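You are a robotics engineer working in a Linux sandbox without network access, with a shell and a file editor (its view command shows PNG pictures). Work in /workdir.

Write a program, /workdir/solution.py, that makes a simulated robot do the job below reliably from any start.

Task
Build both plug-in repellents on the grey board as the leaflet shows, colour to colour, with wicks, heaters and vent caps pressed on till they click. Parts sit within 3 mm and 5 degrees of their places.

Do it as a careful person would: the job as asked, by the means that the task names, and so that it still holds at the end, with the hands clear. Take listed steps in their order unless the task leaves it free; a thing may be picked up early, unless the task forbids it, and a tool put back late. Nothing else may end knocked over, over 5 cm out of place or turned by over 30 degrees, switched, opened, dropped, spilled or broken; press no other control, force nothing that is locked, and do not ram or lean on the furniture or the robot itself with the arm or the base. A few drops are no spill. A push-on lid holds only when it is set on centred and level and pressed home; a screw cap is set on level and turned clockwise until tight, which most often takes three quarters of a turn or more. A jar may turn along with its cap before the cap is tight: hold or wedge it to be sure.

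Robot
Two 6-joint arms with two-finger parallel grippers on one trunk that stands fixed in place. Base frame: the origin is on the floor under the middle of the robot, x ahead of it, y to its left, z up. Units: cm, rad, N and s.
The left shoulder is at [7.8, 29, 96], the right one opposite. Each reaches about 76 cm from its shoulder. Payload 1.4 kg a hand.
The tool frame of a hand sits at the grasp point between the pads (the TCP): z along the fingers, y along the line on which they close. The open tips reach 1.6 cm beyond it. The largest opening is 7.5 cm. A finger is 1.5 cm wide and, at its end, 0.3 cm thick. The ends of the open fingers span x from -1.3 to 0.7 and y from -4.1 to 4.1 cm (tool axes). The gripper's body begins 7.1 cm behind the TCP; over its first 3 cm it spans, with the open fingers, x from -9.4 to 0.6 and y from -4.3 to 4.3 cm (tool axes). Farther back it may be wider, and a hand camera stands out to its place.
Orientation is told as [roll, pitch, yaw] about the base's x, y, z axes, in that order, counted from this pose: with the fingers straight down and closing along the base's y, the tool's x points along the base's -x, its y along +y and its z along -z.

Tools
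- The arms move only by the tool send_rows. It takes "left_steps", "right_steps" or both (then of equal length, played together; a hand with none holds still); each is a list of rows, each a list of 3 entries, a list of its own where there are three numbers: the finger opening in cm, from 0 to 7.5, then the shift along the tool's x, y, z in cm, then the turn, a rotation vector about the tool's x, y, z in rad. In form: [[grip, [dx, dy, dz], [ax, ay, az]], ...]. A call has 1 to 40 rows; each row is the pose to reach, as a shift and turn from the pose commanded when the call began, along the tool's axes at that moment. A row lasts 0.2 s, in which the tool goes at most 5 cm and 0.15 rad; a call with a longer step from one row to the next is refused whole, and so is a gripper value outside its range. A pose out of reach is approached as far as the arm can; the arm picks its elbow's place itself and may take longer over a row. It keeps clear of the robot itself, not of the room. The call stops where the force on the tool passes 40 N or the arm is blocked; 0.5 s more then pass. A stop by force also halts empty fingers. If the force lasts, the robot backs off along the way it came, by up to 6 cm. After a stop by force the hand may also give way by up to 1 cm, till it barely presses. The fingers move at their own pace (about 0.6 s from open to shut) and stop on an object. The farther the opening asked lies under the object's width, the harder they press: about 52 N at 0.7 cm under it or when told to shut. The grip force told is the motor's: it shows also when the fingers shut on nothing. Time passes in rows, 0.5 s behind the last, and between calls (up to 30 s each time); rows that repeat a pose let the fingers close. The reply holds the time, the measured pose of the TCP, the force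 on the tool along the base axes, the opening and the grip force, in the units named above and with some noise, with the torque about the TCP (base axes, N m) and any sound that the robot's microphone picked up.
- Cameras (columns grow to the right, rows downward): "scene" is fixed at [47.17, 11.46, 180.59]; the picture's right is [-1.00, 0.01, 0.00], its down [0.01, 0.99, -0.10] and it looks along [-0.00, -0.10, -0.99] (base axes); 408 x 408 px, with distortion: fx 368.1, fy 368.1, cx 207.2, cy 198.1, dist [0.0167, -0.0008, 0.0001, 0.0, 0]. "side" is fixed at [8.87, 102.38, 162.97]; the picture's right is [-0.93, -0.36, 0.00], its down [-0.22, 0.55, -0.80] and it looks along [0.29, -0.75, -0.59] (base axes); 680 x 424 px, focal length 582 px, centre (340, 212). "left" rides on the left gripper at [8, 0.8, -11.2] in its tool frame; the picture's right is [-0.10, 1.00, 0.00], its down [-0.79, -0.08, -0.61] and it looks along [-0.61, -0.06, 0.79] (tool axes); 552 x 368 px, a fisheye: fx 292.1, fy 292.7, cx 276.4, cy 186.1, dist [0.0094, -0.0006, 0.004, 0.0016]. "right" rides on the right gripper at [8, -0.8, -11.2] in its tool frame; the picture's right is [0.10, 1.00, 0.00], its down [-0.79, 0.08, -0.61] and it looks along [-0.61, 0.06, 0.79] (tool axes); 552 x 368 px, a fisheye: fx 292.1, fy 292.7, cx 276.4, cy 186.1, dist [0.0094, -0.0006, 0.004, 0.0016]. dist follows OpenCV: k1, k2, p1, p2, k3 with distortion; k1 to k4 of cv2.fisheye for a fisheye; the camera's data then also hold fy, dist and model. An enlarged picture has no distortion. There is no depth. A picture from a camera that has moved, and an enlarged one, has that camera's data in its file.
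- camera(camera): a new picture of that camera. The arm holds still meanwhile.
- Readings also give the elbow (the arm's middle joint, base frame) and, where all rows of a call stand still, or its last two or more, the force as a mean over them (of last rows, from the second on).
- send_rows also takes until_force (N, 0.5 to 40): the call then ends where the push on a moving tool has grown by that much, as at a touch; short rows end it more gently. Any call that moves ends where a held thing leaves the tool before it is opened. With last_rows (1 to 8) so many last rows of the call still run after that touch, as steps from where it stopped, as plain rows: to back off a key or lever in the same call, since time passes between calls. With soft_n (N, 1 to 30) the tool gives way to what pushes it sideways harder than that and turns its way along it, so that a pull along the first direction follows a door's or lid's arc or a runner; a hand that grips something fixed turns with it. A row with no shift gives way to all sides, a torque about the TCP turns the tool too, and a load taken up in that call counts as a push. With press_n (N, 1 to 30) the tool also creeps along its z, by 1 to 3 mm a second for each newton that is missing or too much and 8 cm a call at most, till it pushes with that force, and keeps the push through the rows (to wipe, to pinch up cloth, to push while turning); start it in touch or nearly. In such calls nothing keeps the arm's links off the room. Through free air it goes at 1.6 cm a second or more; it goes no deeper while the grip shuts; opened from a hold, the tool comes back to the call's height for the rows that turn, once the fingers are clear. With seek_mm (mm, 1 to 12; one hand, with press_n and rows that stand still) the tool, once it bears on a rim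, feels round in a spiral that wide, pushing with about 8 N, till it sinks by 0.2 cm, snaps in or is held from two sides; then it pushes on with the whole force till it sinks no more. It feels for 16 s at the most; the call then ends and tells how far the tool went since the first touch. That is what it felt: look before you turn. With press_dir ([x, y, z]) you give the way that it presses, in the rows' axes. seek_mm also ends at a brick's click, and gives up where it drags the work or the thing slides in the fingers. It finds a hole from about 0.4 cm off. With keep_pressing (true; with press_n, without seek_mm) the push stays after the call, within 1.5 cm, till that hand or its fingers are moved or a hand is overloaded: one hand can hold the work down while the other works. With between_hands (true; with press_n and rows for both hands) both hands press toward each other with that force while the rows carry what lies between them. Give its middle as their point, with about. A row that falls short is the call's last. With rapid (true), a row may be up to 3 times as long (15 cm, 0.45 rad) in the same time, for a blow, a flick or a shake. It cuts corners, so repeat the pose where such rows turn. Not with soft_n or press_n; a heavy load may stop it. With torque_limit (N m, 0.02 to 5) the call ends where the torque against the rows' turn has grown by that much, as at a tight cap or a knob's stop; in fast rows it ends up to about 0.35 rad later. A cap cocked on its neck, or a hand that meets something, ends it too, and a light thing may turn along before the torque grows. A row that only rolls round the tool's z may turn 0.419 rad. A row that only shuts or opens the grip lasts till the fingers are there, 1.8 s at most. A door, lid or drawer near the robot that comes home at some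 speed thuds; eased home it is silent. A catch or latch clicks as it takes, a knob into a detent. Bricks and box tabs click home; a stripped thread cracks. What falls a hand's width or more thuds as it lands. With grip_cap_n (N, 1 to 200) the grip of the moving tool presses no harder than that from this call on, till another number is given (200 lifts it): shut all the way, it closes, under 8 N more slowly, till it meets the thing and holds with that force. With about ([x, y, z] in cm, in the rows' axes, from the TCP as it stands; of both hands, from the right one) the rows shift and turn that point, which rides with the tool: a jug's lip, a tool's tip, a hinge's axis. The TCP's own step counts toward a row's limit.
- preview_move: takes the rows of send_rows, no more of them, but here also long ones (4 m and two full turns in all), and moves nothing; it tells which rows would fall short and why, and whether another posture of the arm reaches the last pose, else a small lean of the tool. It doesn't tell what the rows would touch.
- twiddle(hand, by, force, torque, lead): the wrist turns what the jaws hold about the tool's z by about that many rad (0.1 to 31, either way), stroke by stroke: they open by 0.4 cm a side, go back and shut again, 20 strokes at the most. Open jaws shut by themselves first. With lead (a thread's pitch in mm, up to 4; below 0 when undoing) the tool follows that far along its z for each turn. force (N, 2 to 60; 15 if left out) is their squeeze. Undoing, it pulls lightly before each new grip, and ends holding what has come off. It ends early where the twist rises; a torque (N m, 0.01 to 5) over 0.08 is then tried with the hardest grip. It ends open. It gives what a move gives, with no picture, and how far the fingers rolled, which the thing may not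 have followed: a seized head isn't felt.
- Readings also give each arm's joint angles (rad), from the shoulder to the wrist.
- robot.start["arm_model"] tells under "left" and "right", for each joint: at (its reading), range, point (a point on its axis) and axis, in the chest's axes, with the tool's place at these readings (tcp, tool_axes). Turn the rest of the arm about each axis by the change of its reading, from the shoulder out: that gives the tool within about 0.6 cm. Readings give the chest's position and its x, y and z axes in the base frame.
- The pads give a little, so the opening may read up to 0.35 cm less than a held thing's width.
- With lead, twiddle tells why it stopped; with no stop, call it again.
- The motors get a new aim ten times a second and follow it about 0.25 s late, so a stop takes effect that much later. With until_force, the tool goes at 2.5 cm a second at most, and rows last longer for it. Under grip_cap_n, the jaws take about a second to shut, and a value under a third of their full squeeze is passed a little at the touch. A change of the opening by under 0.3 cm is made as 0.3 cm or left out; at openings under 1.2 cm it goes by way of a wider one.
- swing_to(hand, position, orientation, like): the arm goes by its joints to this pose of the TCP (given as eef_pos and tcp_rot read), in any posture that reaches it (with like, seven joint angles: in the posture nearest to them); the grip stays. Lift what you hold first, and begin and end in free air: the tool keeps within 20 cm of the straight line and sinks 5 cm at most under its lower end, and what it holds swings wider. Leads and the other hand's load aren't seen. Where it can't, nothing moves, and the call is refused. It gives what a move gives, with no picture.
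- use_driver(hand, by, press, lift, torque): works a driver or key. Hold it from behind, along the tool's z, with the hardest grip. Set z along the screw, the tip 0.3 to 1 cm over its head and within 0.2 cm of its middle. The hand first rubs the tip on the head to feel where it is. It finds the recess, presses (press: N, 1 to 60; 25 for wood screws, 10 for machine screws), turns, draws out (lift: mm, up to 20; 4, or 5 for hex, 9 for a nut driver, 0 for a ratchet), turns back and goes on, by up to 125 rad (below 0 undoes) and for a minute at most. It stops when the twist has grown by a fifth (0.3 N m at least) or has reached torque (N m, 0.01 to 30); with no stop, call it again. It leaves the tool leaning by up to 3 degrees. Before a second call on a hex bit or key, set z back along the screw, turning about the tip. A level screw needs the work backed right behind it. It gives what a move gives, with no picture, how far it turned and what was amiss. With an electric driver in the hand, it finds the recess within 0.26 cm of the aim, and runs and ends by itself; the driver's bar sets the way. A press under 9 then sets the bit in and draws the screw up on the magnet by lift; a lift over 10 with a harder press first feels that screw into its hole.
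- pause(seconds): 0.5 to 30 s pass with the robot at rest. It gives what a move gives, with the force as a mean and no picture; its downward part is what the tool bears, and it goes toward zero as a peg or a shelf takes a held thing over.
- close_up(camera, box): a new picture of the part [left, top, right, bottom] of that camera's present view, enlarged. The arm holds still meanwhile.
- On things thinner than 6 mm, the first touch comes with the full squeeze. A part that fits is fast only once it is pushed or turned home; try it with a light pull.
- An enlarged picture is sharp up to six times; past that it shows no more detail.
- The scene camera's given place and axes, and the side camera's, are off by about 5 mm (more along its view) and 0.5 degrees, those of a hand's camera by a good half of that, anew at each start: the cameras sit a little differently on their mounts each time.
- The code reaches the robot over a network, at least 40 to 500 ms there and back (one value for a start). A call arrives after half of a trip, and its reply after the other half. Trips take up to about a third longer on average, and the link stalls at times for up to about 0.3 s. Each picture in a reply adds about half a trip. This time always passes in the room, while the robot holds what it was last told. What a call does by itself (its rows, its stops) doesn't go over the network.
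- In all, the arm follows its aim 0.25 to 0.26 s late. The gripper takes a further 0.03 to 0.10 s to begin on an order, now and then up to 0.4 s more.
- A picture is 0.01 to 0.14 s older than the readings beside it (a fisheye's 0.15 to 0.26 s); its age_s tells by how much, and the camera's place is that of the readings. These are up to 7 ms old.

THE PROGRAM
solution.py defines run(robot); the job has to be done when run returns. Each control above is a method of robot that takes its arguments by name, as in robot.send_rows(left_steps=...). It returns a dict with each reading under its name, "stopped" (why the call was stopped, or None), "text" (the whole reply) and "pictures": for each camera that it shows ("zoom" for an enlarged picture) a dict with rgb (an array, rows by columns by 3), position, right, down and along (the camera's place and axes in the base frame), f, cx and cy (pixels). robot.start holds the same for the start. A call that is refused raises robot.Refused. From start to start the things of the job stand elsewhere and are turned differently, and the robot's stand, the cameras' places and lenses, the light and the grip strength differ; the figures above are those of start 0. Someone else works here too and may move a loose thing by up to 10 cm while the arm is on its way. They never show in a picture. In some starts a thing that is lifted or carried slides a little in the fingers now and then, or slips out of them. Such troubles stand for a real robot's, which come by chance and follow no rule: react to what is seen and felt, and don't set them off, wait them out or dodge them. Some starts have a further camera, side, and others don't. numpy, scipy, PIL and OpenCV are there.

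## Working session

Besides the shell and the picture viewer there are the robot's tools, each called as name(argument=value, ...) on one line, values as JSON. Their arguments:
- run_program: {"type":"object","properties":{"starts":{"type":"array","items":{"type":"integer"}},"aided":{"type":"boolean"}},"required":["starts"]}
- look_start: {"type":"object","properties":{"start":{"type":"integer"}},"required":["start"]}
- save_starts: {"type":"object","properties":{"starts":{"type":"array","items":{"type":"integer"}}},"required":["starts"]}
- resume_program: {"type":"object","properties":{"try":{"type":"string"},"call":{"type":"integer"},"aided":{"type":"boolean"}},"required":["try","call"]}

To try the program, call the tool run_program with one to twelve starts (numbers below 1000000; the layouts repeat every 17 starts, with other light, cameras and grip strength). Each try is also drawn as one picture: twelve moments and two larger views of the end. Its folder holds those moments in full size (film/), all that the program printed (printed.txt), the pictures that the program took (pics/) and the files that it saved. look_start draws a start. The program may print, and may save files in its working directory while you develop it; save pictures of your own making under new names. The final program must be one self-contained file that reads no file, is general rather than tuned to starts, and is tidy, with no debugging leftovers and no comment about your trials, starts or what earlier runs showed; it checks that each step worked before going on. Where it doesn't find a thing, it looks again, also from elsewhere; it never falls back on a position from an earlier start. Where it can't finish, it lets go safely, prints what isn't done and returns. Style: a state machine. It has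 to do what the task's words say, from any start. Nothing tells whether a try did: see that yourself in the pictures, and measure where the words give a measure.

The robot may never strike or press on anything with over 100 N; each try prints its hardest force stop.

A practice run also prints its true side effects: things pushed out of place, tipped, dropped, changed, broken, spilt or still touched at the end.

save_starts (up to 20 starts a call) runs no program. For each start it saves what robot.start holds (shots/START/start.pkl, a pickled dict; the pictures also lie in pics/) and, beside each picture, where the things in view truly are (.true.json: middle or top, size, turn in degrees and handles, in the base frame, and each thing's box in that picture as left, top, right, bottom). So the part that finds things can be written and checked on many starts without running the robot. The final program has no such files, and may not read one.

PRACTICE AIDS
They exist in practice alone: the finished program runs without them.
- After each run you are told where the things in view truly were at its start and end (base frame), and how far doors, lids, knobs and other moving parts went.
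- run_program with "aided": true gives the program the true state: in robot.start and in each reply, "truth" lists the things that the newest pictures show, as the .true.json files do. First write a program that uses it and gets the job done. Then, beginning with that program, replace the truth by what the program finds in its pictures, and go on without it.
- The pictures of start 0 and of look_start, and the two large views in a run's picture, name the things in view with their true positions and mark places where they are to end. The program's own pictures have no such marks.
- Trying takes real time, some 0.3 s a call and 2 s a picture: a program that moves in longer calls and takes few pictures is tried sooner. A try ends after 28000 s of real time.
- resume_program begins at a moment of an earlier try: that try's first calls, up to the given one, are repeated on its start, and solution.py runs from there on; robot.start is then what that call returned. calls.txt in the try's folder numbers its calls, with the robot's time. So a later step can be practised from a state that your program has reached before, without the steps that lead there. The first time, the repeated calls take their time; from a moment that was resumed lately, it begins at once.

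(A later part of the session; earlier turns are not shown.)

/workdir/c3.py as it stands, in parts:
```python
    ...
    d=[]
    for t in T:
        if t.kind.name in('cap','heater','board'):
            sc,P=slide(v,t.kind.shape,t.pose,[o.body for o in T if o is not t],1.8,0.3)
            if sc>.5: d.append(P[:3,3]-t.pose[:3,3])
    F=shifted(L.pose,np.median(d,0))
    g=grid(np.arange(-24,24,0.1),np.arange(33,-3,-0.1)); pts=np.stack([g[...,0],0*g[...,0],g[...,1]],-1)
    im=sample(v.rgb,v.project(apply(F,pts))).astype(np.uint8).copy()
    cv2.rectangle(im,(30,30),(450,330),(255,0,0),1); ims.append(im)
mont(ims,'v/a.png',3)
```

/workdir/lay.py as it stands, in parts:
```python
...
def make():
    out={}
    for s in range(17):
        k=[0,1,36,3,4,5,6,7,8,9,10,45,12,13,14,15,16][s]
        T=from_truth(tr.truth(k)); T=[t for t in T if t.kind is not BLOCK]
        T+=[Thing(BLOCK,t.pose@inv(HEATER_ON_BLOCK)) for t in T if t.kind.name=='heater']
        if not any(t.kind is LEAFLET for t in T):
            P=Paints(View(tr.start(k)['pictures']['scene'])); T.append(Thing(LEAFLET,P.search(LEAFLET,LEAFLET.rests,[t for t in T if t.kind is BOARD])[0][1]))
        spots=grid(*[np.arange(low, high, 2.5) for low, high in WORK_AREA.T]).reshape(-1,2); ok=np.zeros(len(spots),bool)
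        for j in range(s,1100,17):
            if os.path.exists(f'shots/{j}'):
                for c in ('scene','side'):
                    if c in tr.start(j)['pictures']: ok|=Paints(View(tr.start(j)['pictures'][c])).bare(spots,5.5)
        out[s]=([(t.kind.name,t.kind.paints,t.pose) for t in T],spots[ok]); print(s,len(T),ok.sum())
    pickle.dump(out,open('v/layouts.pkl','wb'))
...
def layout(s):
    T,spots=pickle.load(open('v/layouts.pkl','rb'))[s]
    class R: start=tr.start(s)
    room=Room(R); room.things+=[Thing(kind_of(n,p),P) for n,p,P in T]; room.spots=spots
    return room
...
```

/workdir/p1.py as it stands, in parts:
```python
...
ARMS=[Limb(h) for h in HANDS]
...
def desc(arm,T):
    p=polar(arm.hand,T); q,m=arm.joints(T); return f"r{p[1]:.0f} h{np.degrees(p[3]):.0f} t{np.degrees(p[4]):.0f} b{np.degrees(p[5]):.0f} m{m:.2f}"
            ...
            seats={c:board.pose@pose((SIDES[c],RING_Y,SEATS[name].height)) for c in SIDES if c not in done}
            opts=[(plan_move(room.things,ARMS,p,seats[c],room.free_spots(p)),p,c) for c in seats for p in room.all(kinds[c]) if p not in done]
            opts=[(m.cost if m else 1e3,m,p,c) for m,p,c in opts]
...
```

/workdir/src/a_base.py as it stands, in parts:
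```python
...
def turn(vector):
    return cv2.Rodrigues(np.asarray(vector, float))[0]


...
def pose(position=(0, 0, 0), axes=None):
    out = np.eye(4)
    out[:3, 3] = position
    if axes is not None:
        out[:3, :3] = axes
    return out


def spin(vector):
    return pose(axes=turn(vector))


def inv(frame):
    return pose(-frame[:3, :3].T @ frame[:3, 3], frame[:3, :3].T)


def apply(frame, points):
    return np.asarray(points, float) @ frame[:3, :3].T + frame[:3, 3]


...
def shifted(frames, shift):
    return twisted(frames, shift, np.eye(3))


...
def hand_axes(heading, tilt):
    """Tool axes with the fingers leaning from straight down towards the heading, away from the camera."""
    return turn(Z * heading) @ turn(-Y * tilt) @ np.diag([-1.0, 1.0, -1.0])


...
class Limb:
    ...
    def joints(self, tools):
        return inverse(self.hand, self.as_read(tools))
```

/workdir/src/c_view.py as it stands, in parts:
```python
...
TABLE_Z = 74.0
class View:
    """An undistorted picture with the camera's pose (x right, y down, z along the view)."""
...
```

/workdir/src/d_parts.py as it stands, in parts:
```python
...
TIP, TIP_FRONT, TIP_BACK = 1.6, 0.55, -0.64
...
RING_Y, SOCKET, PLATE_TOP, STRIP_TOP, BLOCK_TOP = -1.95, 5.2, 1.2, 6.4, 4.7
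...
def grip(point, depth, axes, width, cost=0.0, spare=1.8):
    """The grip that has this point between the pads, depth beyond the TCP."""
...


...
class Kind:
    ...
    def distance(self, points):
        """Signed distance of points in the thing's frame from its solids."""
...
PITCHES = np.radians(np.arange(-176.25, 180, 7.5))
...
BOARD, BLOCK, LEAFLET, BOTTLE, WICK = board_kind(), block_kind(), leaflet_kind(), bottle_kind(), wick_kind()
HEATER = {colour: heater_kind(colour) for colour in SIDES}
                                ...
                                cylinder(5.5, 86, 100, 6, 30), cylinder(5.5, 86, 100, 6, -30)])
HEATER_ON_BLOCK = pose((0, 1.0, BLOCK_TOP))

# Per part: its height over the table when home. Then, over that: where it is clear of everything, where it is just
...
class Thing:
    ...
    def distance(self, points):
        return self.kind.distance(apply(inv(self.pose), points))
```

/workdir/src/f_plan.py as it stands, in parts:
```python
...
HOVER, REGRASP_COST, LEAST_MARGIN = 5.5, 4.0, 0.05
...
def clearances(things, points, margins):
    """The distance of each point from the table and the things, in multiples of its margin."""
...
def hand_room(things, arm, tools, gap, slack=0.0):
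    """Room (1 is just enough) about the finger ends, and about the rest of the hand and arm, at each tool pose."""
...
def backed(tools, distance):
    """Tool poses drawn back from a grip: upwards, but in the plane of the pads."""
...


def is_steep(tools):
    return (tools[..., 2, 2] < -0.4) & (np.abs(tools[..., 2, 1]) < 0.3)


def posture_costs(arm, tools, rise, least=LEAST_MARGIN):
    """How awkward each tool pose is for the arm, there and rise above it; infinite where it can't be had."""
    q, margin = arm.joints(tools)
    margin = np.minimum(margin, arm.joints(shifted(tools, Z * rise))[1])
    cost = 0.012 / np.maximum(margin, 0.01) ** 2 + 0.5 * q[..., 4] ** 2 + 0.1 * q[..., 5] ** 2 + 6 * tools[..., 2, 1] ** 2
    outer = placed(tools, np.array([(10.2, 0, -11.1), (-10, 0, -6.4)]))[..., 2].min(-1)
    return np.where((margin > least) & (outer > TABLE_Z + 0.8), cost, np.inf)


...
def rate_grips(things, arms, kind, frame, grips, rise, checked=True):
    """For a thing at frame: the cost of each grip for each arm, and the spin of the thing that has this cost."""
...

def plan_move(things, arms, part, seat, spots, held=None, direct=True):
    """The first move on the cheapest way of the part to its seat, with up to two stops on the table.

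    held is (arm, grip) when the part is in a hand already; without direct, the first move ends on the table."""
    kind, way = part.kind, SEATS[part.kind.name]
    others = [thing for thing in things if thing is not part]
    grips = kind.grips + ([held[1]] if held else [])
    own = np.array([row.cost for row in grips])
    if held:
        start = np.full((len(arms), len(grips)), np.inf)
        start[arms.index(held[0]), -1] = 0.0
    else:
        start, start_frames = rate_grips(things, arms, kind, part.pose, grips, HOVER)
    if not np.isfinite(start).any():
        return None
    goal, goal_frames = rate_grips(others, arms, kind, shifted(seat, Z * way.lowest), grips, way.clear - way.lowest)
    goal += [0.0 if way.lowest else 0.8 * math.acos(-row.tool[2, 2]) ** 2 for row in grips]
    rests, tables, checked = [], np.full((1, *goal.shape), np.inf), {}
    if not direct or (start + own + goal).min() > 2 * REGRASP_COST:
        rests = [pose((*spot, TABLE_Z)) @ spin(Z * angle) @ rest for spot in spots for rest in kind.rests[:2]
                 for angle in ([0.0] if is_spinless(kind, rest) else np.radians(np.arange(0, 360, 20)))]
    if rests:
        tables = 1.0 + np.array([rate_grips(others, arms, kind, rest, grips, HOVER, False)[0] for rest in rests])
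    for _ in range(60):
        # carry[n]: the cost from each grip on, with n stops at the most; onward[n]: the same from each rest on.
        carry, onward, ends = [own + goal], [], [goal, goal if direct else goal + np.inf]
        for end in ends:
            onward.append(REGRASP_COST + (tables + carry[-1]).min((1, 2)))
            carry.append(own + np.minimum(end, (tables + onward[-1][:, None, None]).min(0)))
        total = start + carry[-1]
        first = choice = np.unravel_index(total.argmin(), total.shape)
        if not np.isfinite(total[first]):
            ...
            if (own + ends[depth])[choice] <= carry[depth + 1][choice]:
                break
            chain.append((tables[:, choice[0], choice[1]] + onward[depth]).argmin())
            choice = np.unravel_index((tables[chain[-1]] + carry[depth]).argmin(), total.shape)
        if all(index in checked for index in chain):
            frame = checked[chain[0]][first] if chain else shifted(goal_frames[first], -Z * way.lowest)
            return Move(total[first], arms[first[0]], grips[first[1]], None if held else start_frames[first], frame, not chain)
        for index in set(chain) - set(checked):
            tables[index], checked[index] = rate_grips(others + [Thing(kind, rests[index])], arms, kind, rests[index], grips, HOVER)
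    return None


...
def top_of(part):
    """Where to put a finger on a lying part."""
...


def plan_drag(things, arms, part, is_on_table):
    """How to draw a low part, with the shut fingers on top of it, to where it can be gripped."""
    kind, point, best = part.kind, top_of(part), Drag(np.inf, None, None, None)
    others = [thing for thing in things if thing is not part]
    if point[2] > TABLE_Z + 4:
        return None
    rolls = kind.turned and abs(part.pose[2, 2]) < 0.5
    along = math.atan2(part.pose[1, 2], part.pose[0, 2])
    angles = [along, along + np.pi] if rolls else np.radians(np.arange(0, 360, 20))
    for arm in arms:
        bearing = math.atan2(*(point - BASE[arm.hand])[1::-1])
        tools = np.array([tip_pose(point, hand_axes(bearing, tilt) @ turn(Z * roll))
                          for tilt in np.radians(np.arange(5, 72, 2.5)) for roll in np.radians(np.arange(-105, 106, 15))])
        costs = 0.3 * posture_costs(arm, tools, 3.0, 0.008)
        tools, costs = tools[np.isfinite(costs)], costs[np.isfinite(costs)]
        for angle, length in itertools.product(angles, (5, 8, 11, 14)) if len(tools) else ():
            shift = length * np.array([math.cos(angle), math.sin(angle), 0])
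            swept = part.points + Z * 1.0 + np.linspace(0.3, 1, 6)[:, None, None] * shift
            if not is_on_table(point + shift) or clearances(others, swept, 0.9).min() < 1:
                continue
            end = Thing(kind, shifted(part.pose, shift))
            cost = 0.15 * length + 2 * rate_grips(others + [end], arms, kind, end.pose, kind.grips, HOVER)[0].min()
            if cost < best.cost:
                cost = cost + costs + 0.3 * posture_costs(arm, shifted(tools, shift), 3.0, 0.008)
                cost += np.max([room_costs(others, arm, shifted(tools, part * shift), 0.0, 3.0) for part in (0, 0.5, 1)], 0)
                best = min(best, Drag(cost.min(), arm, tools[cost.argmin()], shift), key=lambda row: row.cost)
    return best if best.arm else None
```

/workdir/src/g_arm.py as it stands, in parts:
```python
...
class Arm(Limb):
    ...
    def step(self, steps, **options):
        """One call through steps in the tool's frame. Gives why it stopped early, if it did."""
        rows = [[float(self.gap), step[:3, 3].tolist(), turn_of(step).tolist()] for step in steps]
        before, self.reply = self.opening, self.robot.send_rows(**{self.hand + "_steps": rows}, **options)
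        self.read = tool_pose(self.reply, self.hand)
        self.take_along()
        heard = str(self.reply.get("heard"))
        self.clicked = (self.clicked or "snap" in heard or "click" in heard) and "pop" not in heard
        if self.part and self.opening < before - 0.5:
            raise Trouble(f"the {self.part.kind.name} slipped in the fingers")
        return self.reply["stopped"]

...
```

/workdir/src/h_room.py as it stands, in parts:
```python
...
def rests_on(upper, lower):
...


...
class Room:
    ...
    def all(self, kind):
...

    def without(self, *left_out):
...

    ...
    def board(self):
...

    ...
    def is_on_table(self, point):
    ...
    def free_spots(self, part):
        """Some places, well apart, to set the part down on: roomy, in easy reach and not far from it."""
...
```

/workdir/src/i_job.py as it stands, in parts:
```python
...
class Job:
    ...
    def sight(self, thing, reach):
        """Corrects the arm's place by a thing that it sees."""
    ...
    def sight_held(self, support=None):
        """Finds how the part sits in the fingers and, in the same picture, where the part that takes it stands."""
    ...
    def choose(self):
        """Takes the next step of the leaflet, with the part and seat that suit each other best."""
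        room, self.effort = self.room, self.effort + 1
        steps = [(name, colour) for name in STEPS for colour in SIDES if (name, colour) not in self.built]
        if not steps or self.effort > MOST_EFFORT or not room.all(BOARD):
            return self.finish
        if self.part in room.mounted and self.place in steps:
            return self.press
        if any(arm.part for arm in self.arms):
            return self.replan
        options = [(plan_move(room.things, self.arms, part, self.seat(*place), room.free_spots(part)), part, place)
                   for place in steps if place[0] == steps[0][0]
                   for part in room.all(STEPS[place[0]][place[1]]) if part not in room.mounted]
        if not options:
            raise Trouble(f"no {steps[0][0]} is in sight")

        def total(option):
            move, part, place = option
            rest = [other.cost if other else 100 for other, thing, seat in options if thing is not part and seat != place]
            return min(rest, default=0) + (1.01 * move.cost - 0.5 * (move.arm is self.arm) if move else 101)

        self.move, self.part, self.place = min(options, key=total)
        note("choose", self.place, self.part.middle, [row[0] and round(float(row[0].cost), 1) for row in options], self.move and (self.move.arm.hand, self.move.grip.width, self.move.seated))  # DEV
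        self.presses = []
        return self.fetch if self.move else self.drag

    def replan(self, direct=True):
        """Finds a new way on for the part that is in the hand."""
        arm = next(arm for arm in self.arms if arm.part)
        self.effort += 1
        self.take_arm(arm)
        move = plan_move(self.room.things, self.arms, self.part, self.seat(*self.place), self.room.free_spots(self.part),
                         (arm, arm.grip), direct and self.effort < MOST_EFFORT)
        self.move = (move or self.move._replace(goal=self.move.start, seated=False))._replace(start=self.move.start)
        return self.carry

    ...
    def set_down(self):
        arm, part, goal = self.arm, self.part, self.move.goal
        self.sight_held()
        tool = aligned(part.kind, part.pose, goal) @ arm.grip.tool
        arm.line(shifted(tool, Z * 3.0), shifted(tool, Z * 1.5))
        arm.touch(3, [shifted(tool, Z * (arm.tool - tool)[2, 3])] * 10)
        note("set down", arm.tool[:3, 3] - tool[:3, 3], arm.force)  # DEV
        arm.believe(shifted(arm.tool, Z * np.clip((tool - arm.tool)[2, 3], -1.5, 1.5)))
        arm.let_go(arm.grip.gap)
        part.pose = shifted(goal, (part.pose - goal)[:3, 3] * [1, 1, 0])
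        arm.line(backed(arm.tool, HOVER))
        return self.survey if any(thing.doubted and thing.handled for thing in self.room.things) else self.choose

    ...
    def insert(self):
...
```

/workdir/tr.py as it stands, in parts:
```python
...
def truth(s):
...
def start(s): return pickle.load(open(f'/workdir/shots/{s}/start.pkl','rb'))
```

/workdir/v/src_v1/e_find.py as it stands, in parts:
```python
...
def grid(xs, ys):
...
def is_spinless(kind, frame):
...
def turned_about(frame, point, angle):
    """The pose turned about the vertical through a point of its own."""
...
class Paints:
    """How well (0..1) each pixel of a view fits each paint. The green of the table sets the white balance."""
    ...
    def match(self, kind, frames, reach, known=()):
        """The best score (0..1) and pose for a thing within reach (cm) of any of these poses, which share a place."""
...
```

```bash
        undone = [f"{colour} {name}" for name in STEPS for colour in SIDES if (name, colour) not in self.built]
        print("Not done: " + ", ".join(undone) if undone else "Both repellents are built.")
        for name, colour in self.unheard:
            print(f"The {colour} {name} sits on its place, but was not heard to click.")


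def run(robot):
    job = Job(robot)
    job.run(job.survey)
E
python3 - <<'E'
p='/workdir/src/a_base.py'; s=open(p).read()
s=s.replace("import collections\n","import collections\nimport contextlib\n"); open(p,'w').write(s)
p='/workdir/src/d_parts.py'; s=open(p).read()
s=s.replace('''"bottle": Seat(PLATE_TOP, 6.5, 1.9, 0.9, 0.0, None, None)''','''"bottle": Seat(PLATE_TOP, 6.5, 1.9, 0.9, 0.0, (0, 0, 5.4), 2.8)''')
open(p,'w').write(s)
p='/workdir/src/h_room.py'; s=open(p).read()
s=s.replace("kind.centre","kind.middle"); open(p,'w').write(s)
p='/workdir/h_dev.py'; s=open(p).read()
s=s.replace("""        if isinstance(o, Rec): return 'robot'
""","""        if isinstance(o, Rec): return 'robot'
        if DEV['rec'] and o is DEV['rec'].Refused: return 'refused'
""").replace("return DEV['rec'] if i == 'robot' else","return DEV['rec'] if i == 'robot' else DEV['rec'].Refused if i == 'refused' else")
s=s.replace('''cv2.imwrite(f"fit{DEV['calls']:03d}_{tag}.jpg", im[..., ::-1])''','''cv2.imwrite(f"fit{DEV['calls']:03d}_{DEV['n']:03d}_{tag}.jpg", im[..., ::-1])''')
open(p,'w').write(s)
p='/workdir/dv.py'; s=open(p).read()
s=s.replace("from mont import mont","from mont import mont\ndef note(*a): pass\ndef keep(*a): pass"); open(p,'w').write(s)
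E
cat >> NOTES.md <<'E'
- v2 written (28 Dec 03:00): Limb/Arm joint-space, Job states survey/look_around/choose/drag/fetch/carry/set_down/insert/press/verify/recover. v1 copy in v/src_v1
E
./build.sh && (ONLY=2.5 timeout 550 python3 p1.py 0 3 5 8 > v/p_a.txt 2>&1 & ONLY=2.5 timeout 550 python3 p1.py 9 10 11 13 > v/p_b.txt 2>&1; wait; cat v/p_a.txt v/p_b.txt)
```

```text
144:    grips += [grip((0.55, 0, 4.65), TIP, turn(side * X * np.pi / 2) @ turn(-Y * np.pi / 2), 1.3, 1.0) for side in (-1, 1)]
layout 0
  wick b: [l c5.2 w2.3 r30 h-4 t49 b0 m0.18 > r51 h-124 t-41 b0 m0.08 way 25] press l r51 h41 t15 b-0 m0.28
  heater b: [r c6.1 w3.48 r49 h-24 t11 b0 m0.40 > r42 h93 t25 b0 m0.36 way 13] [r c1.3 w3.48 r42 h-88 t28 b0 m0.42 > r59 h-29 t41 b0 m0.50 way 21] press l r48 h14 t12 b0 m0.49
  heater o: [l c6.1 w3.48 r52 h12 t19 b0 m0.43 > r45 h-83 t32 b-0 m0.49 way 13] [l c1.3 w3.48 r45 h97 t20 b-0 m0.31 > r55 h48 t34 b0 m0.43 way 19] press l r55 h13 t24 b-0 m0.29
layout 3
  wick o: [l c3.4 w2.3 r33 h-5 t49 b0 m0.28 > r57 h-118 t-41 b0 m0.17 way 23] press l r57 h3 t27 b0 m0.22
  wick b: [l c5.7 w2.3 r41 h-32 t26 b-0 m1.08 > r35 h63 t26 b-0 m0.90 way 23] [l c0.6 w2.3 r35 h62 t-26 b-0 m0.51 > r52 h1 t64 b-0 m0.76 way 23] press l r53 h-17 t18 b0 m0.27
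  heater b: [r c5.0 w3.48 r55 h-17 t26 b-0 m0.47 > r46 h4 t40 b-0 m1.02 way 11] [l c0.6 w3.48 r42 h-91 t-2 b0 m0.60 > r48 h23 t11 b-0 m0.44 way 20] press l r49 h5 t12 b0 m0.37
  heater o: [l c5.1 w3.48 r52 h7 t26 b-0 m0.70 > r43 h-27 t40 b-0 m0.95 way 18] [r c0.7 w3.48 r44 h67 t13 b0 m0.80 > r52 h-35 t26 b0 m0.62 way 18] press r r52 h-23 t18 b0 m0.28
layout 5
  wick o: NONE r59 drag c2.3 r59 h0 t32 b-0 m0.40 q[0.05 1.09 1.03 0.45 0.   0.  ] [-2.   4.6  0. ] 1s [l c7.0 w1.3 r56 h16 t30 b0 m0.49 > r35 h-21 t10 b0 m1.08 way 9] [l c0.7 w2.3 r36 h69 t-26 b-0 m0.58 > r41 h-2 t64 b-0 m0.43 way 26] press l r42 h-3 t12 b0 m0.81
layout 8
  wick o: NONE r61 drag c3.2 r62 h-35 t30 b19 m0.25 q[-0.32  1.19  0.87  0.48 -0.02  0.49] [-4.7 -1.6  0. ] 1s [l c8.1 w1.3 r57 h-53 t40 b0 m0.33 > r45 h13 t20 b0 m1.13 way 13] [l c1.4 w2.3 r46 h102 t-26 b-0 m0.53 > r52 h-51 t64 b0 m0.45 way 27] press l r53 h-2 t18 b0 m0.25
  heater o: NONE r69 press l r52 h-37 t18 b0 m0.28
  cap o: NONE r71 drag c4.1 r70 h-60 t35 b45 m0.15 q[ 0.14  1.38  0.73  0.07 -0.05  0.75] [-7.5 -2.7  0. ] 3s [l c1.1 w4.2 r62 h-4 t41 b-0 m0.38 > r52 h10 t41 b0 m1.22 way 12] press l r53 h-2 t21 b0 m0.29
layout 9
  bottle b: [r c3.9 w1.6 r65 h31 t60 b-0 m0.49 > r46 h-11 t60 b0 m0.74 way 15]
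  wick o: [r c5.0 w2.3 r42 h-6 t4 b-0 m0.77 > r30 h-48 t4 b-0 m0.91 way 8] [r c0.7 w2.3 r30 h-47 t-26 b-0 m0.54 > r52 h-22 t64 b0 m0.86 way 23] press r r53 h27 t18 b0 m0.27
  wick b: [l c6.5 w2.3 r54 h68 t34 b-0 m0.22 > r33 h42 t34 b-0 m0.65 way 11] [l c0.7 w2.3 r34 h41 t-26 b-0 m0.39 > r53 h2 t64 b0 m0.79 way 23] press r r48 h-1 t12 b0 m0.51
layout 10
  wick o: [l c6.2 w2.3 r58 h2 t34 b-0 m0.54 > r61 h7 t34 b-0 m0.24 way 23] [r c0.8 w2.3 r24 h-68 t-26 b-0 m0.84 > r57 h-33 t64 b0 m0.74 way 24] press l r44 h4 t12 b0 m0.77
  heater b: [r c2.7 w5.0 r40 h-80 t45 b0 m0.43 > r63 h24 t45 b-0 m0.27 way 20] press l r54 h-2 t21 b-0 m0.26
  heater o: NONE r66 press l r43 h-1 t12 b0 m0.73
  cap b: [r c3.5 w4.2 r25 h80 t49 b0 m0.18 > r63 h-4 t49 b-0 m0.52 way 18] press l r54 h-7 t24 b0 m0.30
  cap o: NONE r70 drag c4.6 r69 h-24 t50 b19 m0.07 q[-0.01  1.43  0.57  0.23 -0.02  0.25] [-8.4  7.1  0. ] 3s [l c1.0 w4.2 r62 h5 t41 b0 m0.44 > r43 h-2 t41 b0 m0.91 way 11] press l r44 h4 t12 b0 m0.64
layout 11
  bottle b: [l c2.9 w1.6 r64 h4 t45 b-0 m0.32 > r43 h1 t45 b0 m0.82 way 10]
  bottle o: [r c3.1 w1.6 r41 h5 t45 b-0 m0.69 > r61 h-33 t45 b0 m0.35 way 14]
  wick o: NONE r72 press l r52 h-37 t18 b0 m0.27
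  wick b: NONE r34 press l r45 h4 t12 b0 m0.74
  heater b: [r c5.2 w5.0 r42 h90 t53 b0 m0.09 > r65 h-34 t53 b0 m0.19 way 23] press l r41 h-22 t12 b-0 m0.76
  heater o: NONE r65 press l r50 h-13 t12 b-0 m0.28
  cap o: [l c2.6 w4.2 r66 h2 t49 b0 m0.25 > r52 h10 t49 b-0 m1.20 way 13] press l r52 h3 t18 b0 m0.23
layout 13
  wick b: [l c5.6 w2.3 r51 h-101 t4 b-0 m0.27 > r36 h60 t4 b-0 m0.94 way 30] [l c0.7 w2.3 r37 h59 t-26 b-0 m0.44 > r50 h-4 t64 b-0 m0.71 way 20] press l r51 h3 t12 b0 m0.23
  cap o: NONE r75 drag c8.2 r73 h90 t-0 b-63 m0.08 q[ 0.13  1.56  0.59 -0.1   0.07 -1.53] [-13.2   4.8   0. ] 1s [l c1.0 w4.2 r61 h0 t41 b0 m0.49 > r54 h4 t41 b0 m1.11 way 10] press l r54 h-9 t24 b0 m0.29
```

```bash
cd /workdir && cat > p2.py <<'E'
from p1 import *
def why(room,part,widths=None,top=6):
    kind=part.kind; frame=part.pose
    frames=np.array([frame@spin(Z*a) for a in (np.radians(np.arange(0,360,5)) if kind.turned else [0.])])
    rows=[]
    for g in kind.grips:
        if widths and g.width not in widths: continue
        tools=frames@g.tool
        for arm in ARMS:
            m=arm.joints(tools)[1]
            for T,mm in zip(tools[(m>0.03)&is_steep(tools)],m[(m>0.03)&is_steep(tools)]):
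                way=np.stack([backed(T,p*HOVER) for p in (0,.25,.6,1)])
                e,r=(x.min() for x in hand_room(room.things,arm,way,g.gap))
                who=[]
                if min(e,r)>0.2:
                    e0,r0=(x.min() for x in hand_room([],arm,way,g.gap)); who=[f'table {e0:.1f} {r0:.1f}']
                    for t in room.things:
                        e1,r1=(x.min() for x in hand_room([t],arm,way,g.gap))
                        if (e1<e0 and e1<1.2) or (r1<r0 and r1<1.2): who.append(f'{t.kind.name} {e1:.1f} {r1:.1f}')
                rows.append((min(e,r),f'w{g.width} {desc(arm,T)} ends {e:.2f} rest {r:.2f} {who}'))
    print(kind.name,part.middle,len(rows))
    for r in sorted(rows,key=lambda r:-r[0])[:top]: print('   ',r[1])
if __name__=='__main__':
    print([(w,sum(g.width==w for g in HEATER['blue'].grips)) for w in (3.48,5.0,3.0)], [g.width for g in WICK.grips].count(1.3), [g.width for g in BOTTLE.grips].count(1.6))
    for s,k in ((8,HEATER['orange']),(10,HEATER['orange']),(11,HEATER['orange'])):
        room=layout(s); room.things=[t for t in room.things if t.kind not in (BOTTLE,WICK)]
        why(room,room.all(k)[0],top=4)
    for s in (5,8,11):
        room=layout(s); room.things=[t for t in room.things if t.kind not in (BOTTLE,)]
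        for w in room.all(WICK): why(room,w,top=3)
E
python3 p2.py
```

```text
[(3.48, 130), (5.0, 134), (3.0, 480)] 2 16
heater [74.483 22.818 79.7  ] 20
    w5.0 r67 h-30 t52 b-0 m0.08 ends 2.98 rest 4.72 ['table 29.1 4.7']
    w5.0 r67 h-42 t60 b0 m0.06 ends 5.45 rest 2.93 ['table 27.7 2.9']
    w5.0 r67 h-30 t60 b0 m0.29 ends 5.45 rest 2.93 ['table 27.7 2.9']
    w5.0 r67 h-18 t60 b0 m0.45 ends 4.64 rest 2.93 ['table 27.7 2.9']
heater [71.185 19.52  79.7  ] 32
    w5.0 r64 h-44 t52 b-0 m0.10 ends 3.54 rest 4.72 ['table 29.1 4.7']
    w5.0 r64 h-32 t53 b0 m0.33 ends 2.98 rest 4.72 ['table 29.1 4.7']
    w5.0 r64 h-44 t60 b-0 m0.28 ends 5.45 rest 2.93 ['table 27.7 2.9']
    w5.0 r64 h-32 t60 b-0 m0.54 ends 5.45 rest 2.93 ['table 27.7 2.9']
heater [69.684 17.419 79.7  ] 41
    w5.0 r63 h-40 t52 b-0 m0.30 ends 3.54 rest 4.72 ['table 29.1 4.7']
    w5.0 r63 h-40 t45 b-0 m0.09 ends 3.28 rest 5.80 ['table 28.7 6.5']
    w5.0 r63 h-28 t52 b0 m0.51 ends 2.98 rest 4.72 ['table 29.1 4.7']
    w5.0 r63 h-52 t60 b0 m0.18 ends 5.45 rest 2.93 ['table 27.7 2.9']
wick [65.4  31.8  75.15] 45
    w1.3 r58 h21 t25 b0 m0.10 ends 1.17 rest 1.60 ['table 7.9 7.9', 'wick 1.2 7.9']
    w2.3 r59 h110 t-4 b-10 m0.04 ends 0.55 rest 5.30 ['table 0.5 7.8']
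    w2.3 r59 h-76 t49 b8 m0.07 ends 0.46 rest 1.10 ['table 0.5 1.1']
wick [ 41.5  -20.    75.15] 168
    w2.3 r36 h-29 t4 b0 m0.95 ends 2.73 rest 2.41 ['table 2.8 10.3']
    w2.3 r36 h-29 t11 b0 m1.09 ends 2.37 rest 3.40 ['table 2.4 9.9']
    w2.3 r36 h-29 t-4 b0 m0.77 ends 2.44 rest 2.11 ['table 2.7 8.8']
wick [58.6  31.3  75.15] 82
    w2.3 r51 h6 t11 b0 m0.25 ends 2.37 rest 9.86 ['table 2.4 9.9']
    w2.3 r51 h6 t19 b0 m0.58 ends 2.05 rest 8.33 ['table 2.1 8.3']
    w2.3 r51 h6 t26 b0 m0.91 ends 1.81 rest 6.68 ['table 1.8 6.7']
wick [64.6  12.7  75.15] 35
    w1.3 r61 h-56 t50 b-0 m0.08 ends 1.17 rest 1.16 ['table 6.1 1.7', 'wick 6.1 1.2', 'wick 1.2 1.7']
    w2.3 r61 h35 t41 b-0 m0.24 ends 1.57 rest 0.67 ['table 1.6 3.1', 'board 1.6 0.7']
    w2.3 r61 h38 t34 b-6 m0.12 ends 0.53 rest 1.77 ['table 0.5 4.8']
wick [77.5  21.2  75.15] 0
wick [26.9   3.3  75.15] 352
    w1.3 r37 h-16 t65 b-0 m0.14 ends -3.00 rest -2.24 []
    w1.3 r37 h-16 t60 b-0 m0.37 ends -3.38 rest -1.29 []
    w1.3 r35 h-84 t-55 b0 m0.37 ends -3.54 rest -2.42 []
```

```bash
cd /workdir && python3 - <<'E'
p='/workdir/src/f_plan.py'; s=open(p).read()
s=s.replace('''def plan_move(things, arms, part, seat, spots, held=None, direct=True):
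    """The first move on the cheapest way of the part to its seat, with up to two stops on the table.

    held is (arm, grip) when the part is in a hand already; without direct, the first move ends on the table."""''','''def plan_move(things, arms, part, seat, rests, held=None, direct=True):
    """The first move on the cheapest way of the part to its seat, with up to two stops at rests for a new grip.

    held is (arm, grip) when the part is in a hand already; without direct, the first move ends at a rest."""''')
s=s.replace('''    rests, tables, checked = [], np.full((1, *goal.shape), np.inf), {}
    if not direct or (start + own + goal).min() > 2 * REGRASP_COST:
        rests = [pose((*spot, TABLE_Z)) @ spin(Z * angle) @ rest for spot in spots for rest in kind.rests[:2]
                 for angle in ([0.0] if is_spinless(kind, rest) else np.radians(np.arange(0, 360, 20)))]
    if rests:
        tables = 1.0 + np.array([rate_grips(others, arms, kind, rest, grips, HOVER, False)[0] for rest in rests])
''','''    tables, checked = np.full((1, *goal.shape), np.inf), {}
    if rests and (not direct or (start + own + goal).min() > 2 * REGRASP_COST):
        tables = np.array([rate_grips(others, arms, kind, rest, grips, HOVER, False)[0] + 0.5 + cost for rest, cost in rests])
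''')
s=s.replace('''            tables[index], checked[index] = rate_grips(others + [Thing(kind, rests[index])], arms, kind, rests[index], grips, HOVER)
''','''            rest, cost = rests[index]
            tables[index], checked[index] = rate_grips(others + [Thing(kind, rest)], arms, kind, rest, grips, HOVER)
            tables[index] += cost
''')
open(p,'w').write(s)
p='/workdir/src/h_room.py'; s=open(p).read()
s+='''
    def rests(self, part):
        """Poses, with their costs, in which the part can wait for a new grip. A heater stands best on a block."""
        kind, yaws = part.kind, [spin(Z * angle) for angle in np.radians(np.arange(0, 360, 20))]
        is_heater = kind.name == "heater"
        rests = [(pose((*spot, TABLE_Z)) @ yaw @ rest, 1.0 * is_heater + 0.7 * index) for spot in self.free_spots(part)
                 for index, rest in enumerate(kind.rests[:2]) for yaw in (yaws[:1] if is_spinless(kind, rest) else yaws)]
        for block, yaw, x, y in itertools.product(self.all(BLOCK) * is_heater, yaws, (-1, 1), (-6.5, -2, 2, 6.5)):
            heater = Thing(kind, block.pose @ pose((x, y, BLOCK_TOP)) @ yaw @ pose(-HEATER_WEIGHT))
            if (block.distance(apply(heater.pose, HEATER_PINS)).min() > 0.7
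                    and clearances(self.without(part, block), heater.points, 2.0).min() > 1):
                rests.append((heater.pose, 0.0))
        return rests
'''
open(p,'w').write(s)
p='/workdir/src/d_parts.py'; s=open(p).read()
s=s.replace('''HEATER_ON_BLOCK = pose((0, 1.0, BLOCK_TOP))
''','''HEATER_ON_BLOCK, HEATER_WEIGHT = pose((0, 1.0, BLOCK_TOP)), np.array([0, 1.7, 0])
HEATER_PINS = np.array([(x, SOCKET, -0.9) for x in (-1.15, 0, 1.15)])
''')
s=s.replace('''    grips += [grip((0.55, 0, 4.65), TIP, turn(side * X * np.pi / 2) @ turn(-Y * np.pi / 2), 1.3, 1.0) for side in (-1, 1)]
''','''    for side, axes in itertools.product((-1, 1), (np.eye(3), turn(Z * np.radians(5)))):
        grips.append(grip(axes @ (0.55, 0, 4.65), TIP, axes @ turn(side * X * np.pi / 2) @ turn(-Y * np.pi / 2), 1.3, 1.0))
''')
open(p,'w').write(s)
p='/workdir/src/i_job.py'; s=open(p).read()
s=s.replace("room.free_spots(part))","room.rests(part))").replace("self.room.free_spots(self.part)","self.room.rests(self.part)")
s=s.replace('''        arm, part, goal = self.arm, self.part, self.move.goal
        self.sight_held()
''','''        arm, part, goal = self.arm, self.part, self.move.goal
        for block in self.room.all(BLOCK):
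            if rests_on(Thing(part.kind, goal), block):
                on_block = inv(block.pose) @ goal
                self.sight(block, 3.0)
                goal = block.pose @ on_block
        self.sight_held()
''')
open(p,'w').write(s)
p='/workdir/p1.py'; s=open(p).read()
s=s.replace("room.free_spots(p)","room.rests(p)").replace("room.free_spots(part)","room.rests(part)"); open(p,'w').write(s)
p='/workdir/lay.py'; s=open(p).read()
s=s.replace("        spots=grid(","""        for t in T:
            if t.kind is WICK:
                sc=np.zeros(4)
                for j in range(s,1100,17):
                    if os.path.exists(f'shots/{j}'):
                        for c in ('scene','side'):
                            if c in tr.start(j)['pictures']:
                                P=Paints(View(tr.start(j)['pictures'][c])); sc+=[max(P.match(WICK,[turned_about(t.pose,WICK.middle,a*np.pi/2)],2.0,[o for o in T if o is not t])[0]-0.4,0) for a in range(4)]
                print('   wick',t.middle,sc)
                if sc.argmax()%2 and sc.max()>0.2: t.pose=turned_about(t.pose,WICK.middle,sc.argmax()*np.pi/2); print('   TURNED')
        spots=grid(""")
open(p,'w').write(s)
E
cp v/layouts.pkl v/layouts_old.pkl; timeout 500 python3 lay.py 2>&1 | grep -B1 -A0 -E "TURNED|Error|line" ; ls runs/*start*/ | head -0; python3 - <<'E'
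import sys; sys.path.insert(0,'/workdir')
import tr
for s in (11,28,45):
    print(s,[(t['centre'],t.get('yaw'),t['size']) for t in tr.truth(s) if 'wick' in t['name']])
E
```

```text
   wick [26.9   3.3  75.15] [0.271 1.551 0.365 2.144]
   TURNED
11 [([77.5, 21.2, 75.1], 134.0, [2.3, 2.3, 7.1]), ([26.9, 3.3, 75.1], 131.0, [2.3, 2.3, 7.1])]
28 [([77.5, 21.1, 75.1], 134.0, [2.3, 2.3, 7.1]), ([26.9, 3.2, 75.1], 131.0, [2.3, 2.3, 7.1])]
45 [([77.5, 21.2, 75.1], 134.0, [2.3, 2.3, 7.1]), ([26.9, 3.3, 75.1], 131.0, [2.3, 2.3, 7.1])]
```

```bash
cd /workdir && (ONLY=2.5 timeout 550 python3 p1.py 0 3 5 8 > v/p_a.txt 2>&1 & ONLY=2.5 timeout 550 python3 p1.py 10 11 > v/p_b.txt 2>&1; wait; cat v/p_a.txt v/p_b.txt | sed 's/ press.*//' ); python3 - <<'E'
import sys; sys.path.insert(0,'/workdir')
from p2 import *
room=layout(11); room.things=[t for t in room.things if t.kind not in (BOTTLE,)]
for w in room.all(WICK): why(room,w,top=3)
w=room.all(WICK)[0]
for L in (5,8,11,14,17):
    e=Thing(WICK,shifted(w.pose,-L*w.pose[:3,2])); r2=layout(11); r2.things=[t for t in room.things if t is not w]+[e]
    print(L, room.is_on_table(top_of(e))); why(r2,e,top=2)
E
```

```text
layout 0
  wick b: [l c5.2 w2.3 r30 h-4 t49 b0 m0.18 > r51 h-124 t-41 b0 m0.08 way 25]
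  heater b: [r c5.2 w3.48 r49 h-24 t19 b-0 m0.70 > r39 h84 t19 b-0 m0.56 way 18] [l c0.6 w3.48 r54 h-18 t26 b0 m0.54 > r47 h39 t26 b0 m0.97 way 13]
  heater o: [l c5.7 w3.48 r52 h12 t41 b-0 m1.22 > r60 h-34 t41 b0 m0.35 way 16] [r c1.0 w3.48 r37 h75 t26 b-0 m0.67 > r55 h-18 t26 b0 m0.42 way 13]
layout 3
  wick o: [l c3.4 w2.3 r33 h-5 t49 b0 m0.28 > r57 h-118 t-41 b0 m0.17 way 23]
  wick b: [l c5.7 w2.3 r41 h-32 t26 b-0 m1.08 > r35 h63 t26 b-0 m0.90 way 23] [l c0.6 w2.3 r35 h62 t-26 b-0 m0.51 > r52 h1 t64 b-0 m0.76 way 23]
  heater b: [r c6.3 w5.0 r50 h-31 t60 b-0 m0.80 > r66 h15 t60 b0 m0.52 way 14] [l c0.7 w3.48 r41 h-97 t11 b0 m0.39 > r48 h23 t11 b-0 m0.44 way 15]
  heater o: [l c6.4 w5.0 r48 h19 t53 b0 m0.95 > r59 h-21 t52 b-0 m1.01 way 14] [r c0.9 w3.48 r43 h84 t19 b-0 m0.57 > r52 h-35 t19 b0 m0.36 way 17]
layout 5
  wick o: NONE r59 drag c2.3 r59 h0 t32 b-0 m0.40 q[0.05 1.09 1.03 0.45 0.   0.  ] [-2.   4.6  0. ] 1s [l c7.0 w1.3 r56 h16 t30 b0 m0.49 > r35 h-21 t10 b0 m1.08 way 9] [l c0.7 w2.3 r36 h69 t-26 b-0 m0.58 > r41 h-2 t64 b-0 m0.43 way 26]
layout 8
  wick o: NONE r61 drag c3.2 r62 h-35 t30 b19 m0.25 q[-0.32  1.19  0.87  0.48 -0.02  0.49] [-4.7 -1.6  0. ] 1s [l c8.1 w1.3 r57 h-53 t40 b0 m0.33 > r45 h73 t-0 b0 m0.62 way 21] [l c1.3 w2.3 r44 h-17 t41 b0 m0.93 > r53 h109 t-49 b-0 m0.41 way 19]
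  heater o: [l c7.6 w5.0 r67 h-18 t52 b0 m0.23 > r55 h-14 t52 b0 m1.15 way 15] [r c0.8 w3.48 r43 h75 t26 b0 m0.69 > r54 h6 t26 b0 m0.55 way 10]
  cap o: NONE r71 drag c4.1 r70 h-60 t35 b45 m0.15 q[ 0.14  1.38  0.73  0.07 -0.05  0.75] [-7.5 -2.7  0. ] 3s [l c1.1 w4.2 r62 h-4 t41 b-0 m0.38 > r52 h10 t41 b0 m1.22 way 12]
layout 10
  wick o: [l c6.1 w2.3 r58 h2 t34 b-0 m0.54 > r61 h-13 t34 b-0 m0.23 way 23] [r c0.9 w2.3 r24 h-87 t-26 b-0 m0.75 > r57 h-33 t64 b0 m0.74 way 25]
  heater b: [r c2.7 w5.0 r40 h-80 t45 b0 m0.43 > r63 h24 t45 b-0 m0.27 way 20]
  heater o: [l c6.4 w5.0 r64 h-20 t52 b0 m0.49 > r39 h-35 t52 b0 m0.66 way 15] [l c0.6 w3.48 r42 h-53 t-4 b0 m0.50 > r43 h93 t-4 b-0 m0.57 way 27]
  cap b: [r c3.5 w4.2 r25 h80 t49 b0 m0.18 > r63 h-4 t49 b-0 m0.52 way 18]
  cap o: NONE r70 drag c4.6 r69 h-24 t50 b19 m0.07 q[-0.01  1.43  0.57  0.23 -0.02  0.25] [-8.4  7.1  0. ] 3s [l c1.0 w4.2 r62 h5 t41 b0 m0.44 > r43 h-2 t41 b0 m0.91 way 11]
layout 11
  bottle b: [l c2.9 w1.6 r64 h4 t45 b-0 m0.32 > r43 h1 t45 b0 m0.82 way 10]
  bottle o: [r c3.1 w1.6 r41 h5 t45 b-0 m0.69 > r61 h-33 t45 b0 m0.35 way 14]
  wick o: NONE r72
  wick b: NONE r34
  heater b: [r c5.2 w5.0 r42 h90 t53 b0 m0.09 > r65 h-34 t53 b0 m0.19 way 23]
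  heater o: [l c6.8 w5.0 r63 h-28 t52 b0 m0.51 > r48 h-19 t52 b0 m0.94 way 13] [r c1.0 w3.48 r41 h73 t34 b-0 m0.68 > r57 h-13 t34 b-0 m0.48 way 14]
  cap o: [l c2.6 w4.2 r66 h2 t49 b0 m0.25 > r52 h10 t49 b-0 m1.20 way 13]
wick [77.5  21.2  75.15] 0
wick [26.9   3.3  75.15] 425
    w1.3 r38 h73 t10 b0 m0.82 ends 0.76 rest 0.38 ['table 8.9 11.1', 'robot 8.9 0.4', 'wick 1.2 11.1', 'block 0.8 11.1']
    w1.3 r38 h73 t10 b0 m0.82 ends 0.76 rest 0.38 ['table 8.9 11.1', 'robot 8.9 0.4', 'wick 1.2 11.1', 'block 0.8 11.1']
    w1.3 r38 h73 t5 b0 m0.86 ends 1.17 rest -0.25 []
5 True
wick [74.027 24.797 75.15 ] 5
    w2.3 r68 h-56 t55 b18 m0.05 ends -0.53 rest -1.24 []
    w2.3 r68 h-63 t53 b26 m0.15 ends -1.55 rest -1.65 []
8 True
wick [71.943 26.955 75.15 ] 15
    w2.3 r66 h-51 t56 b9 m0.14 ends 0.54 rest -0.93 []
    w2.3 r66 h-54 t48 b15 m0.09 ends -0.62 rest -1.35 []
11 True
wick [69.859 29.113 75.15 ] 26
    w2.3 r64 h-51 t49 b8 m0.15 ends 0.46 rest 0.29 ['table 0.5 1.1', 'block 0.5 0.3']
    w2.3 r64 h-45 t56 b-0 m0.19 ends 1.66 rest -0.60 []
14 True
wick [67.775 31.271 75.15 ] 36
    w2.3 r62 h-47 t49 b-0 m0.18 ends 1.58 rest 1.25 ['table 1.6 1.3']
    w1.3 r61 h45 t45 b-0 m0.19 ends 1.17 rest 1.55 ['table 6.4 3.0', 'wick 1.2 3.0']
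17 True
wick [65.691 33.429 75.15 ] 44
    w2.3 r60 h-49 t41 b-0 m0.16 ends 1.57 rest 3.11 ['table 1.6 3.1']
    w2.3 r60 h-49 t49 b-0 m0.34 ends 1.58 rest 1.25 ['table 1.6 1.3']
```

```bash
cd /workdir && ls shots/11/pics shots/28/pics shots/45/pics | grep png; python3 - <<'E'
from PIL import Image
import glob
a=Image.open(glob.glob('/workdir/shots/45/pics/*scene.png')[0]).convert('RGB')
ims=[a.resize((816,816),Image.LANCZOS)]
for s in (45,28,11):
    f=glob.glob(f'/workdir/shots/{s}/pics/*side.png')
    if f: ims.append(Image.open(f[0]).convert('RGB').resize((1020,636),Image.LANCZOS)); break
M=Image.new('RGB',(1836,816)); x=0
for i in ims: M.paste(i,(x,0)); x+=i.width
M.save('/workdir/v/a.png')
E
```

```text
000_left.png
000_right.png
000_scene.png
000_side.png
000_left.png
000_right.png
000_scene.png
000_side.png
000_left.png
000_right.png
000_scene.png
000_side.png
```

View /workdir/v/a.png

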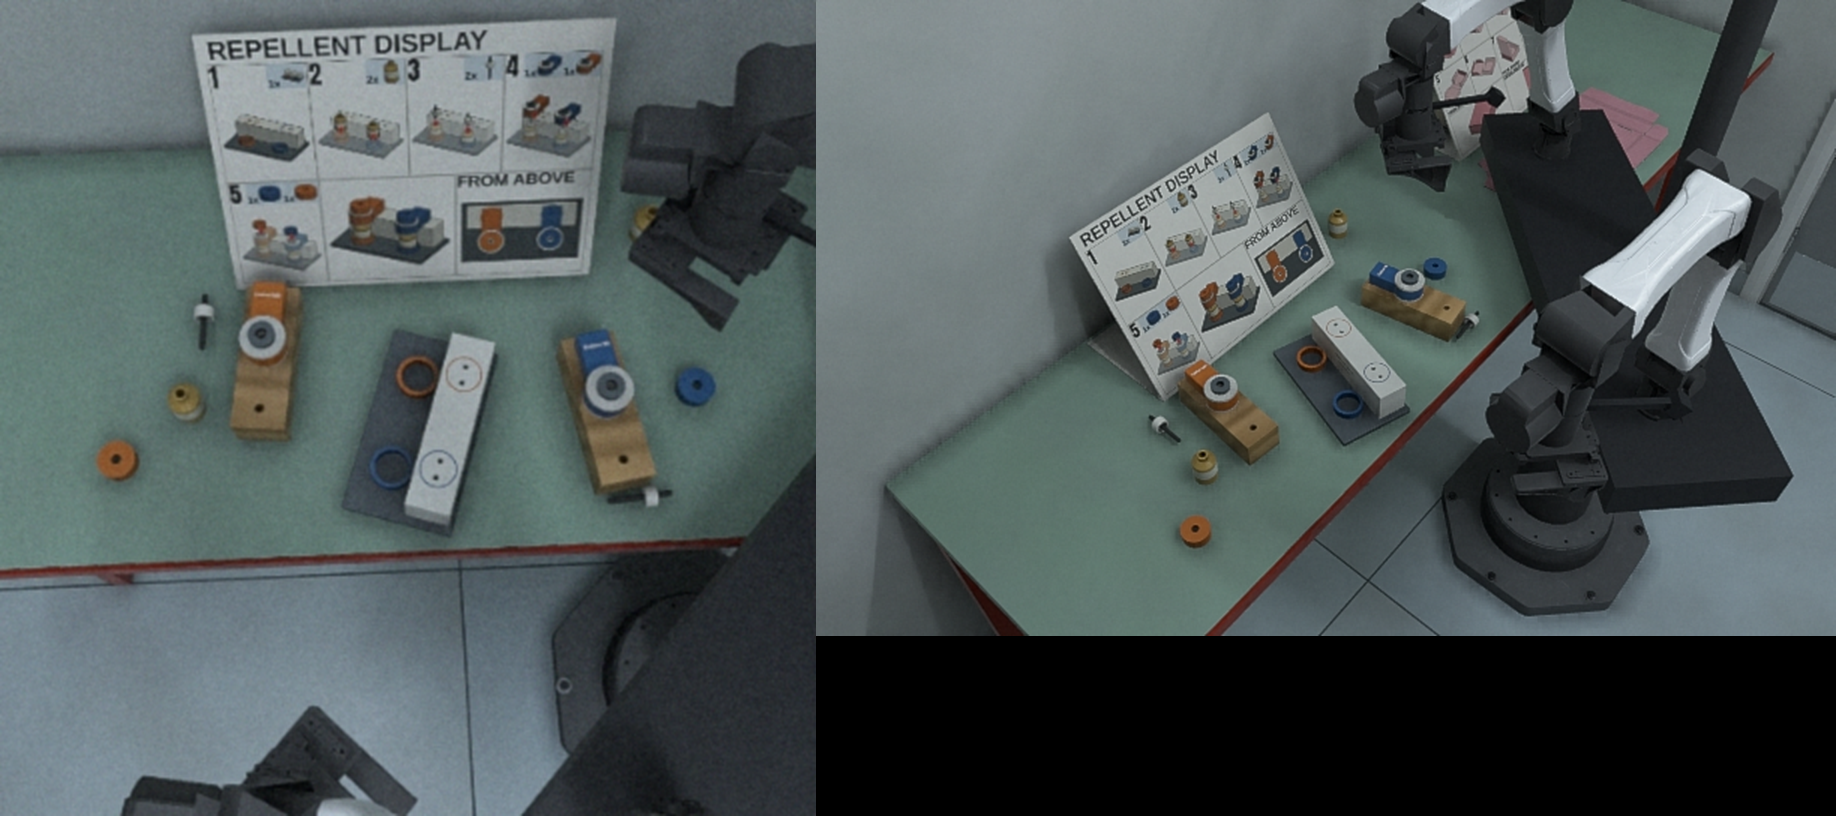

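```bash
cd /workdir && python3 - <<'E'
p='/workdir/src/d_parts.py'; s=open(p).read()
s=s.replace('''    for side, axes in itertools.product((-1, 1), (np.eye(3)''','''    grips += [grip(Z * z, 1.2, hand_axes(0, pitch), 0.7, 2.0, 1.0) for pitch in PITCHES for z in (0.8, 6.45)]
    for side, axes in itertools.product((-1, 1), (np.eye(3)''')
open(p,'w').write(s)
p='/workdir/src/f_plan.py'; s=open(p).read()
s=s.replace("(np.abs(tools[..., 2, 1]) < 0.3)","(np.abs(tools[..., 2, 1]) < 0.72)")
s=s.replace('''    cost = 0.012 / np.maximum(margin, 0.01) ** 2 + 0.5 * q[..., 4] ** 2 + 0.1 * q[..., 5] ** 2 + 6 * tools[..., 2, 1] ** 2
''','''    cost = 0.012 / np.maximum(margin, 0.01) ** 2 + 0.5 * q[..., 4] ** 2 + 0.1 * q[..., 5] ** 2
    cost += 6 * tools[..., 2, 1] ** 2 + 2 * (1 + tools[..., 2, 2]) ** 2
''')
s=s.replace('''            swept = part.points + Z * 1.0 + np.linspace(0.3, 1, 6)[:, None, None] * shift
            if not is_on_table(point + shift) or clearances(others, swept, 0.9).min() < 1:
''','''            room = clearances(others, part.points + Z + np.linspace(0, 1, 9)[:, None, None] * shift, 0.9).min(1)
            if not is_on_table(point + shift) or room.min() < min(room[0] - 0.3, 1):
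''')
open(p,'w').write(s)
p='/workdir/src/g_arm.py'; s=open(p).read()
s=s.replace("self.opening < before - 0.5","self.opening < before - 0.4"); open(p,'w').write(s)
E
python3 - <<'E'
import sys; sys.path.insert(0,'/workdir')
from p2 import *
for s in (11,8,5):
    room=layout(s); room.things=[t for t in room.things if t.kind not in (BOTTLE,)]
    for w in room.all(WICK):
        t0=time.time(); why(room,w,top=3); m=plan_move(room.things,ARMS,w,room.board.pose@pose((5.5,RING_Y,1.89)),room.rests(w)); print('  ->',m and (m.cost,m.grip.width,desc(m.arm,m.start@m.grip.tool)),time.time()-t0)
E
```

```text
wick [77.5  21.2  75.15] 28
    w0.7 r69 h-62 t53 b26 m0.09 ends 0.95 rest -0.89 []
    w0.7 r69 h-68 t51 b33 m0.18 ends 0.53 rest -1.01 []
    w0.7 r69 h-62 t45 b29 m0.05 ends 0.55 rest -1.50 []
  -> None 0.11417627334594727
wick [26.9   3.3  75.15] 1773
    w0.7 r35 h-78 t10 b-25 m0.34 ends 1.19 rest 1.69 ['table 1.2 8.5']
    w0.7 r35 h-79 t11 b-20 m0.47 ends 1.61 rest 1.03 ['table 1.6 8.9', 'robot 1.6 1.0']
    w0.7 r35 h-81 t3 b-30 m0.19 ends 1.15 rest 0.95 ['table 1.2 6.9', 'robot 1.2 0.9']
  -> (np.float64(18.79399562476351), 0.7, 'r35 h-79 t11 b-20 m0.47') 8.310017108917236
wick [58.6  31.3  75.15] 421
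    w0.7 r55 h5 t26 b0 m0.53 ends 2.80 rest 3.97 ['table 3.0 6.9']
    w0.7 r55 h5 t34 b0 m0.85 ends 2.74 rest 5.10 ['table 2.7 5.1']
    w0.7 r55 h7 t19 b-5 m0.22 ends 2.72 rest 3.60 ['table 2.7 8.3']
  -> (np.float64(1.4392093417909009), 2.3, 'r51 h6 t41 b0 m1.23') 2.2673399448394775
wick [64.6  12.7  75.15] 215
    w0.7 r58 h40 t18 b-11 m0.04 ends 2.21 rest 3.21 ['table 2.2 8.1']
    w0.7 r58 h42 t18 b-16 m0.17 ends 1.73 rest 3.30 ['table 1.7 7.8']
    w0.7 r58 h44 t25 b-17 m0.43 ends 1.45 rest 1.47 ['table 1.5 6.2']
  -> (np.float64(9.498591346966169), 0.7, 'r58 h44 t18 b-21 m0.29') 2.2988388538360596
wick [65.4  31.8  75.15] 424
    w0.7 r58 h108 t-4 b-10 m0.09 ends 2.89 rest 7.51 ['table 2.9 8.1']
    w0.7 r58 h107 t-11 b-10 m0.15 ends 2.50 rest 6.54 ['table 2.5 6.5']
    w0.7 r58 h110 t4 b-15 m0.20 ends 2.44 rest 5.12 ['table 2.4 9.0']
  -> (np.float64(4.06531026171611), 0.7, 'r58 h103 t-26 b-11 m0.20') 1.977741003036499
wick [ 41.5  -20.    75.15] 833
    w0.7 r39 h-25 t-4 b5 m0.71 ends 3.21 rest 6.42 ['table 3.4 8.6']
    w0.7 r39 h-26 t-4 b0 m0.65 ends 3.21 rest 3.48 ['table 3.9 9.1']
    w0.7 r39 h-26 t4 b5 m0.91 ends 3.17 rest 7.47 ['table 3.4 10.1']
  -> (np.float64(1.6901909459330362), 2.3, 'r35 h-29 t41 b0 m0.58') 3.8329708576202393
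```

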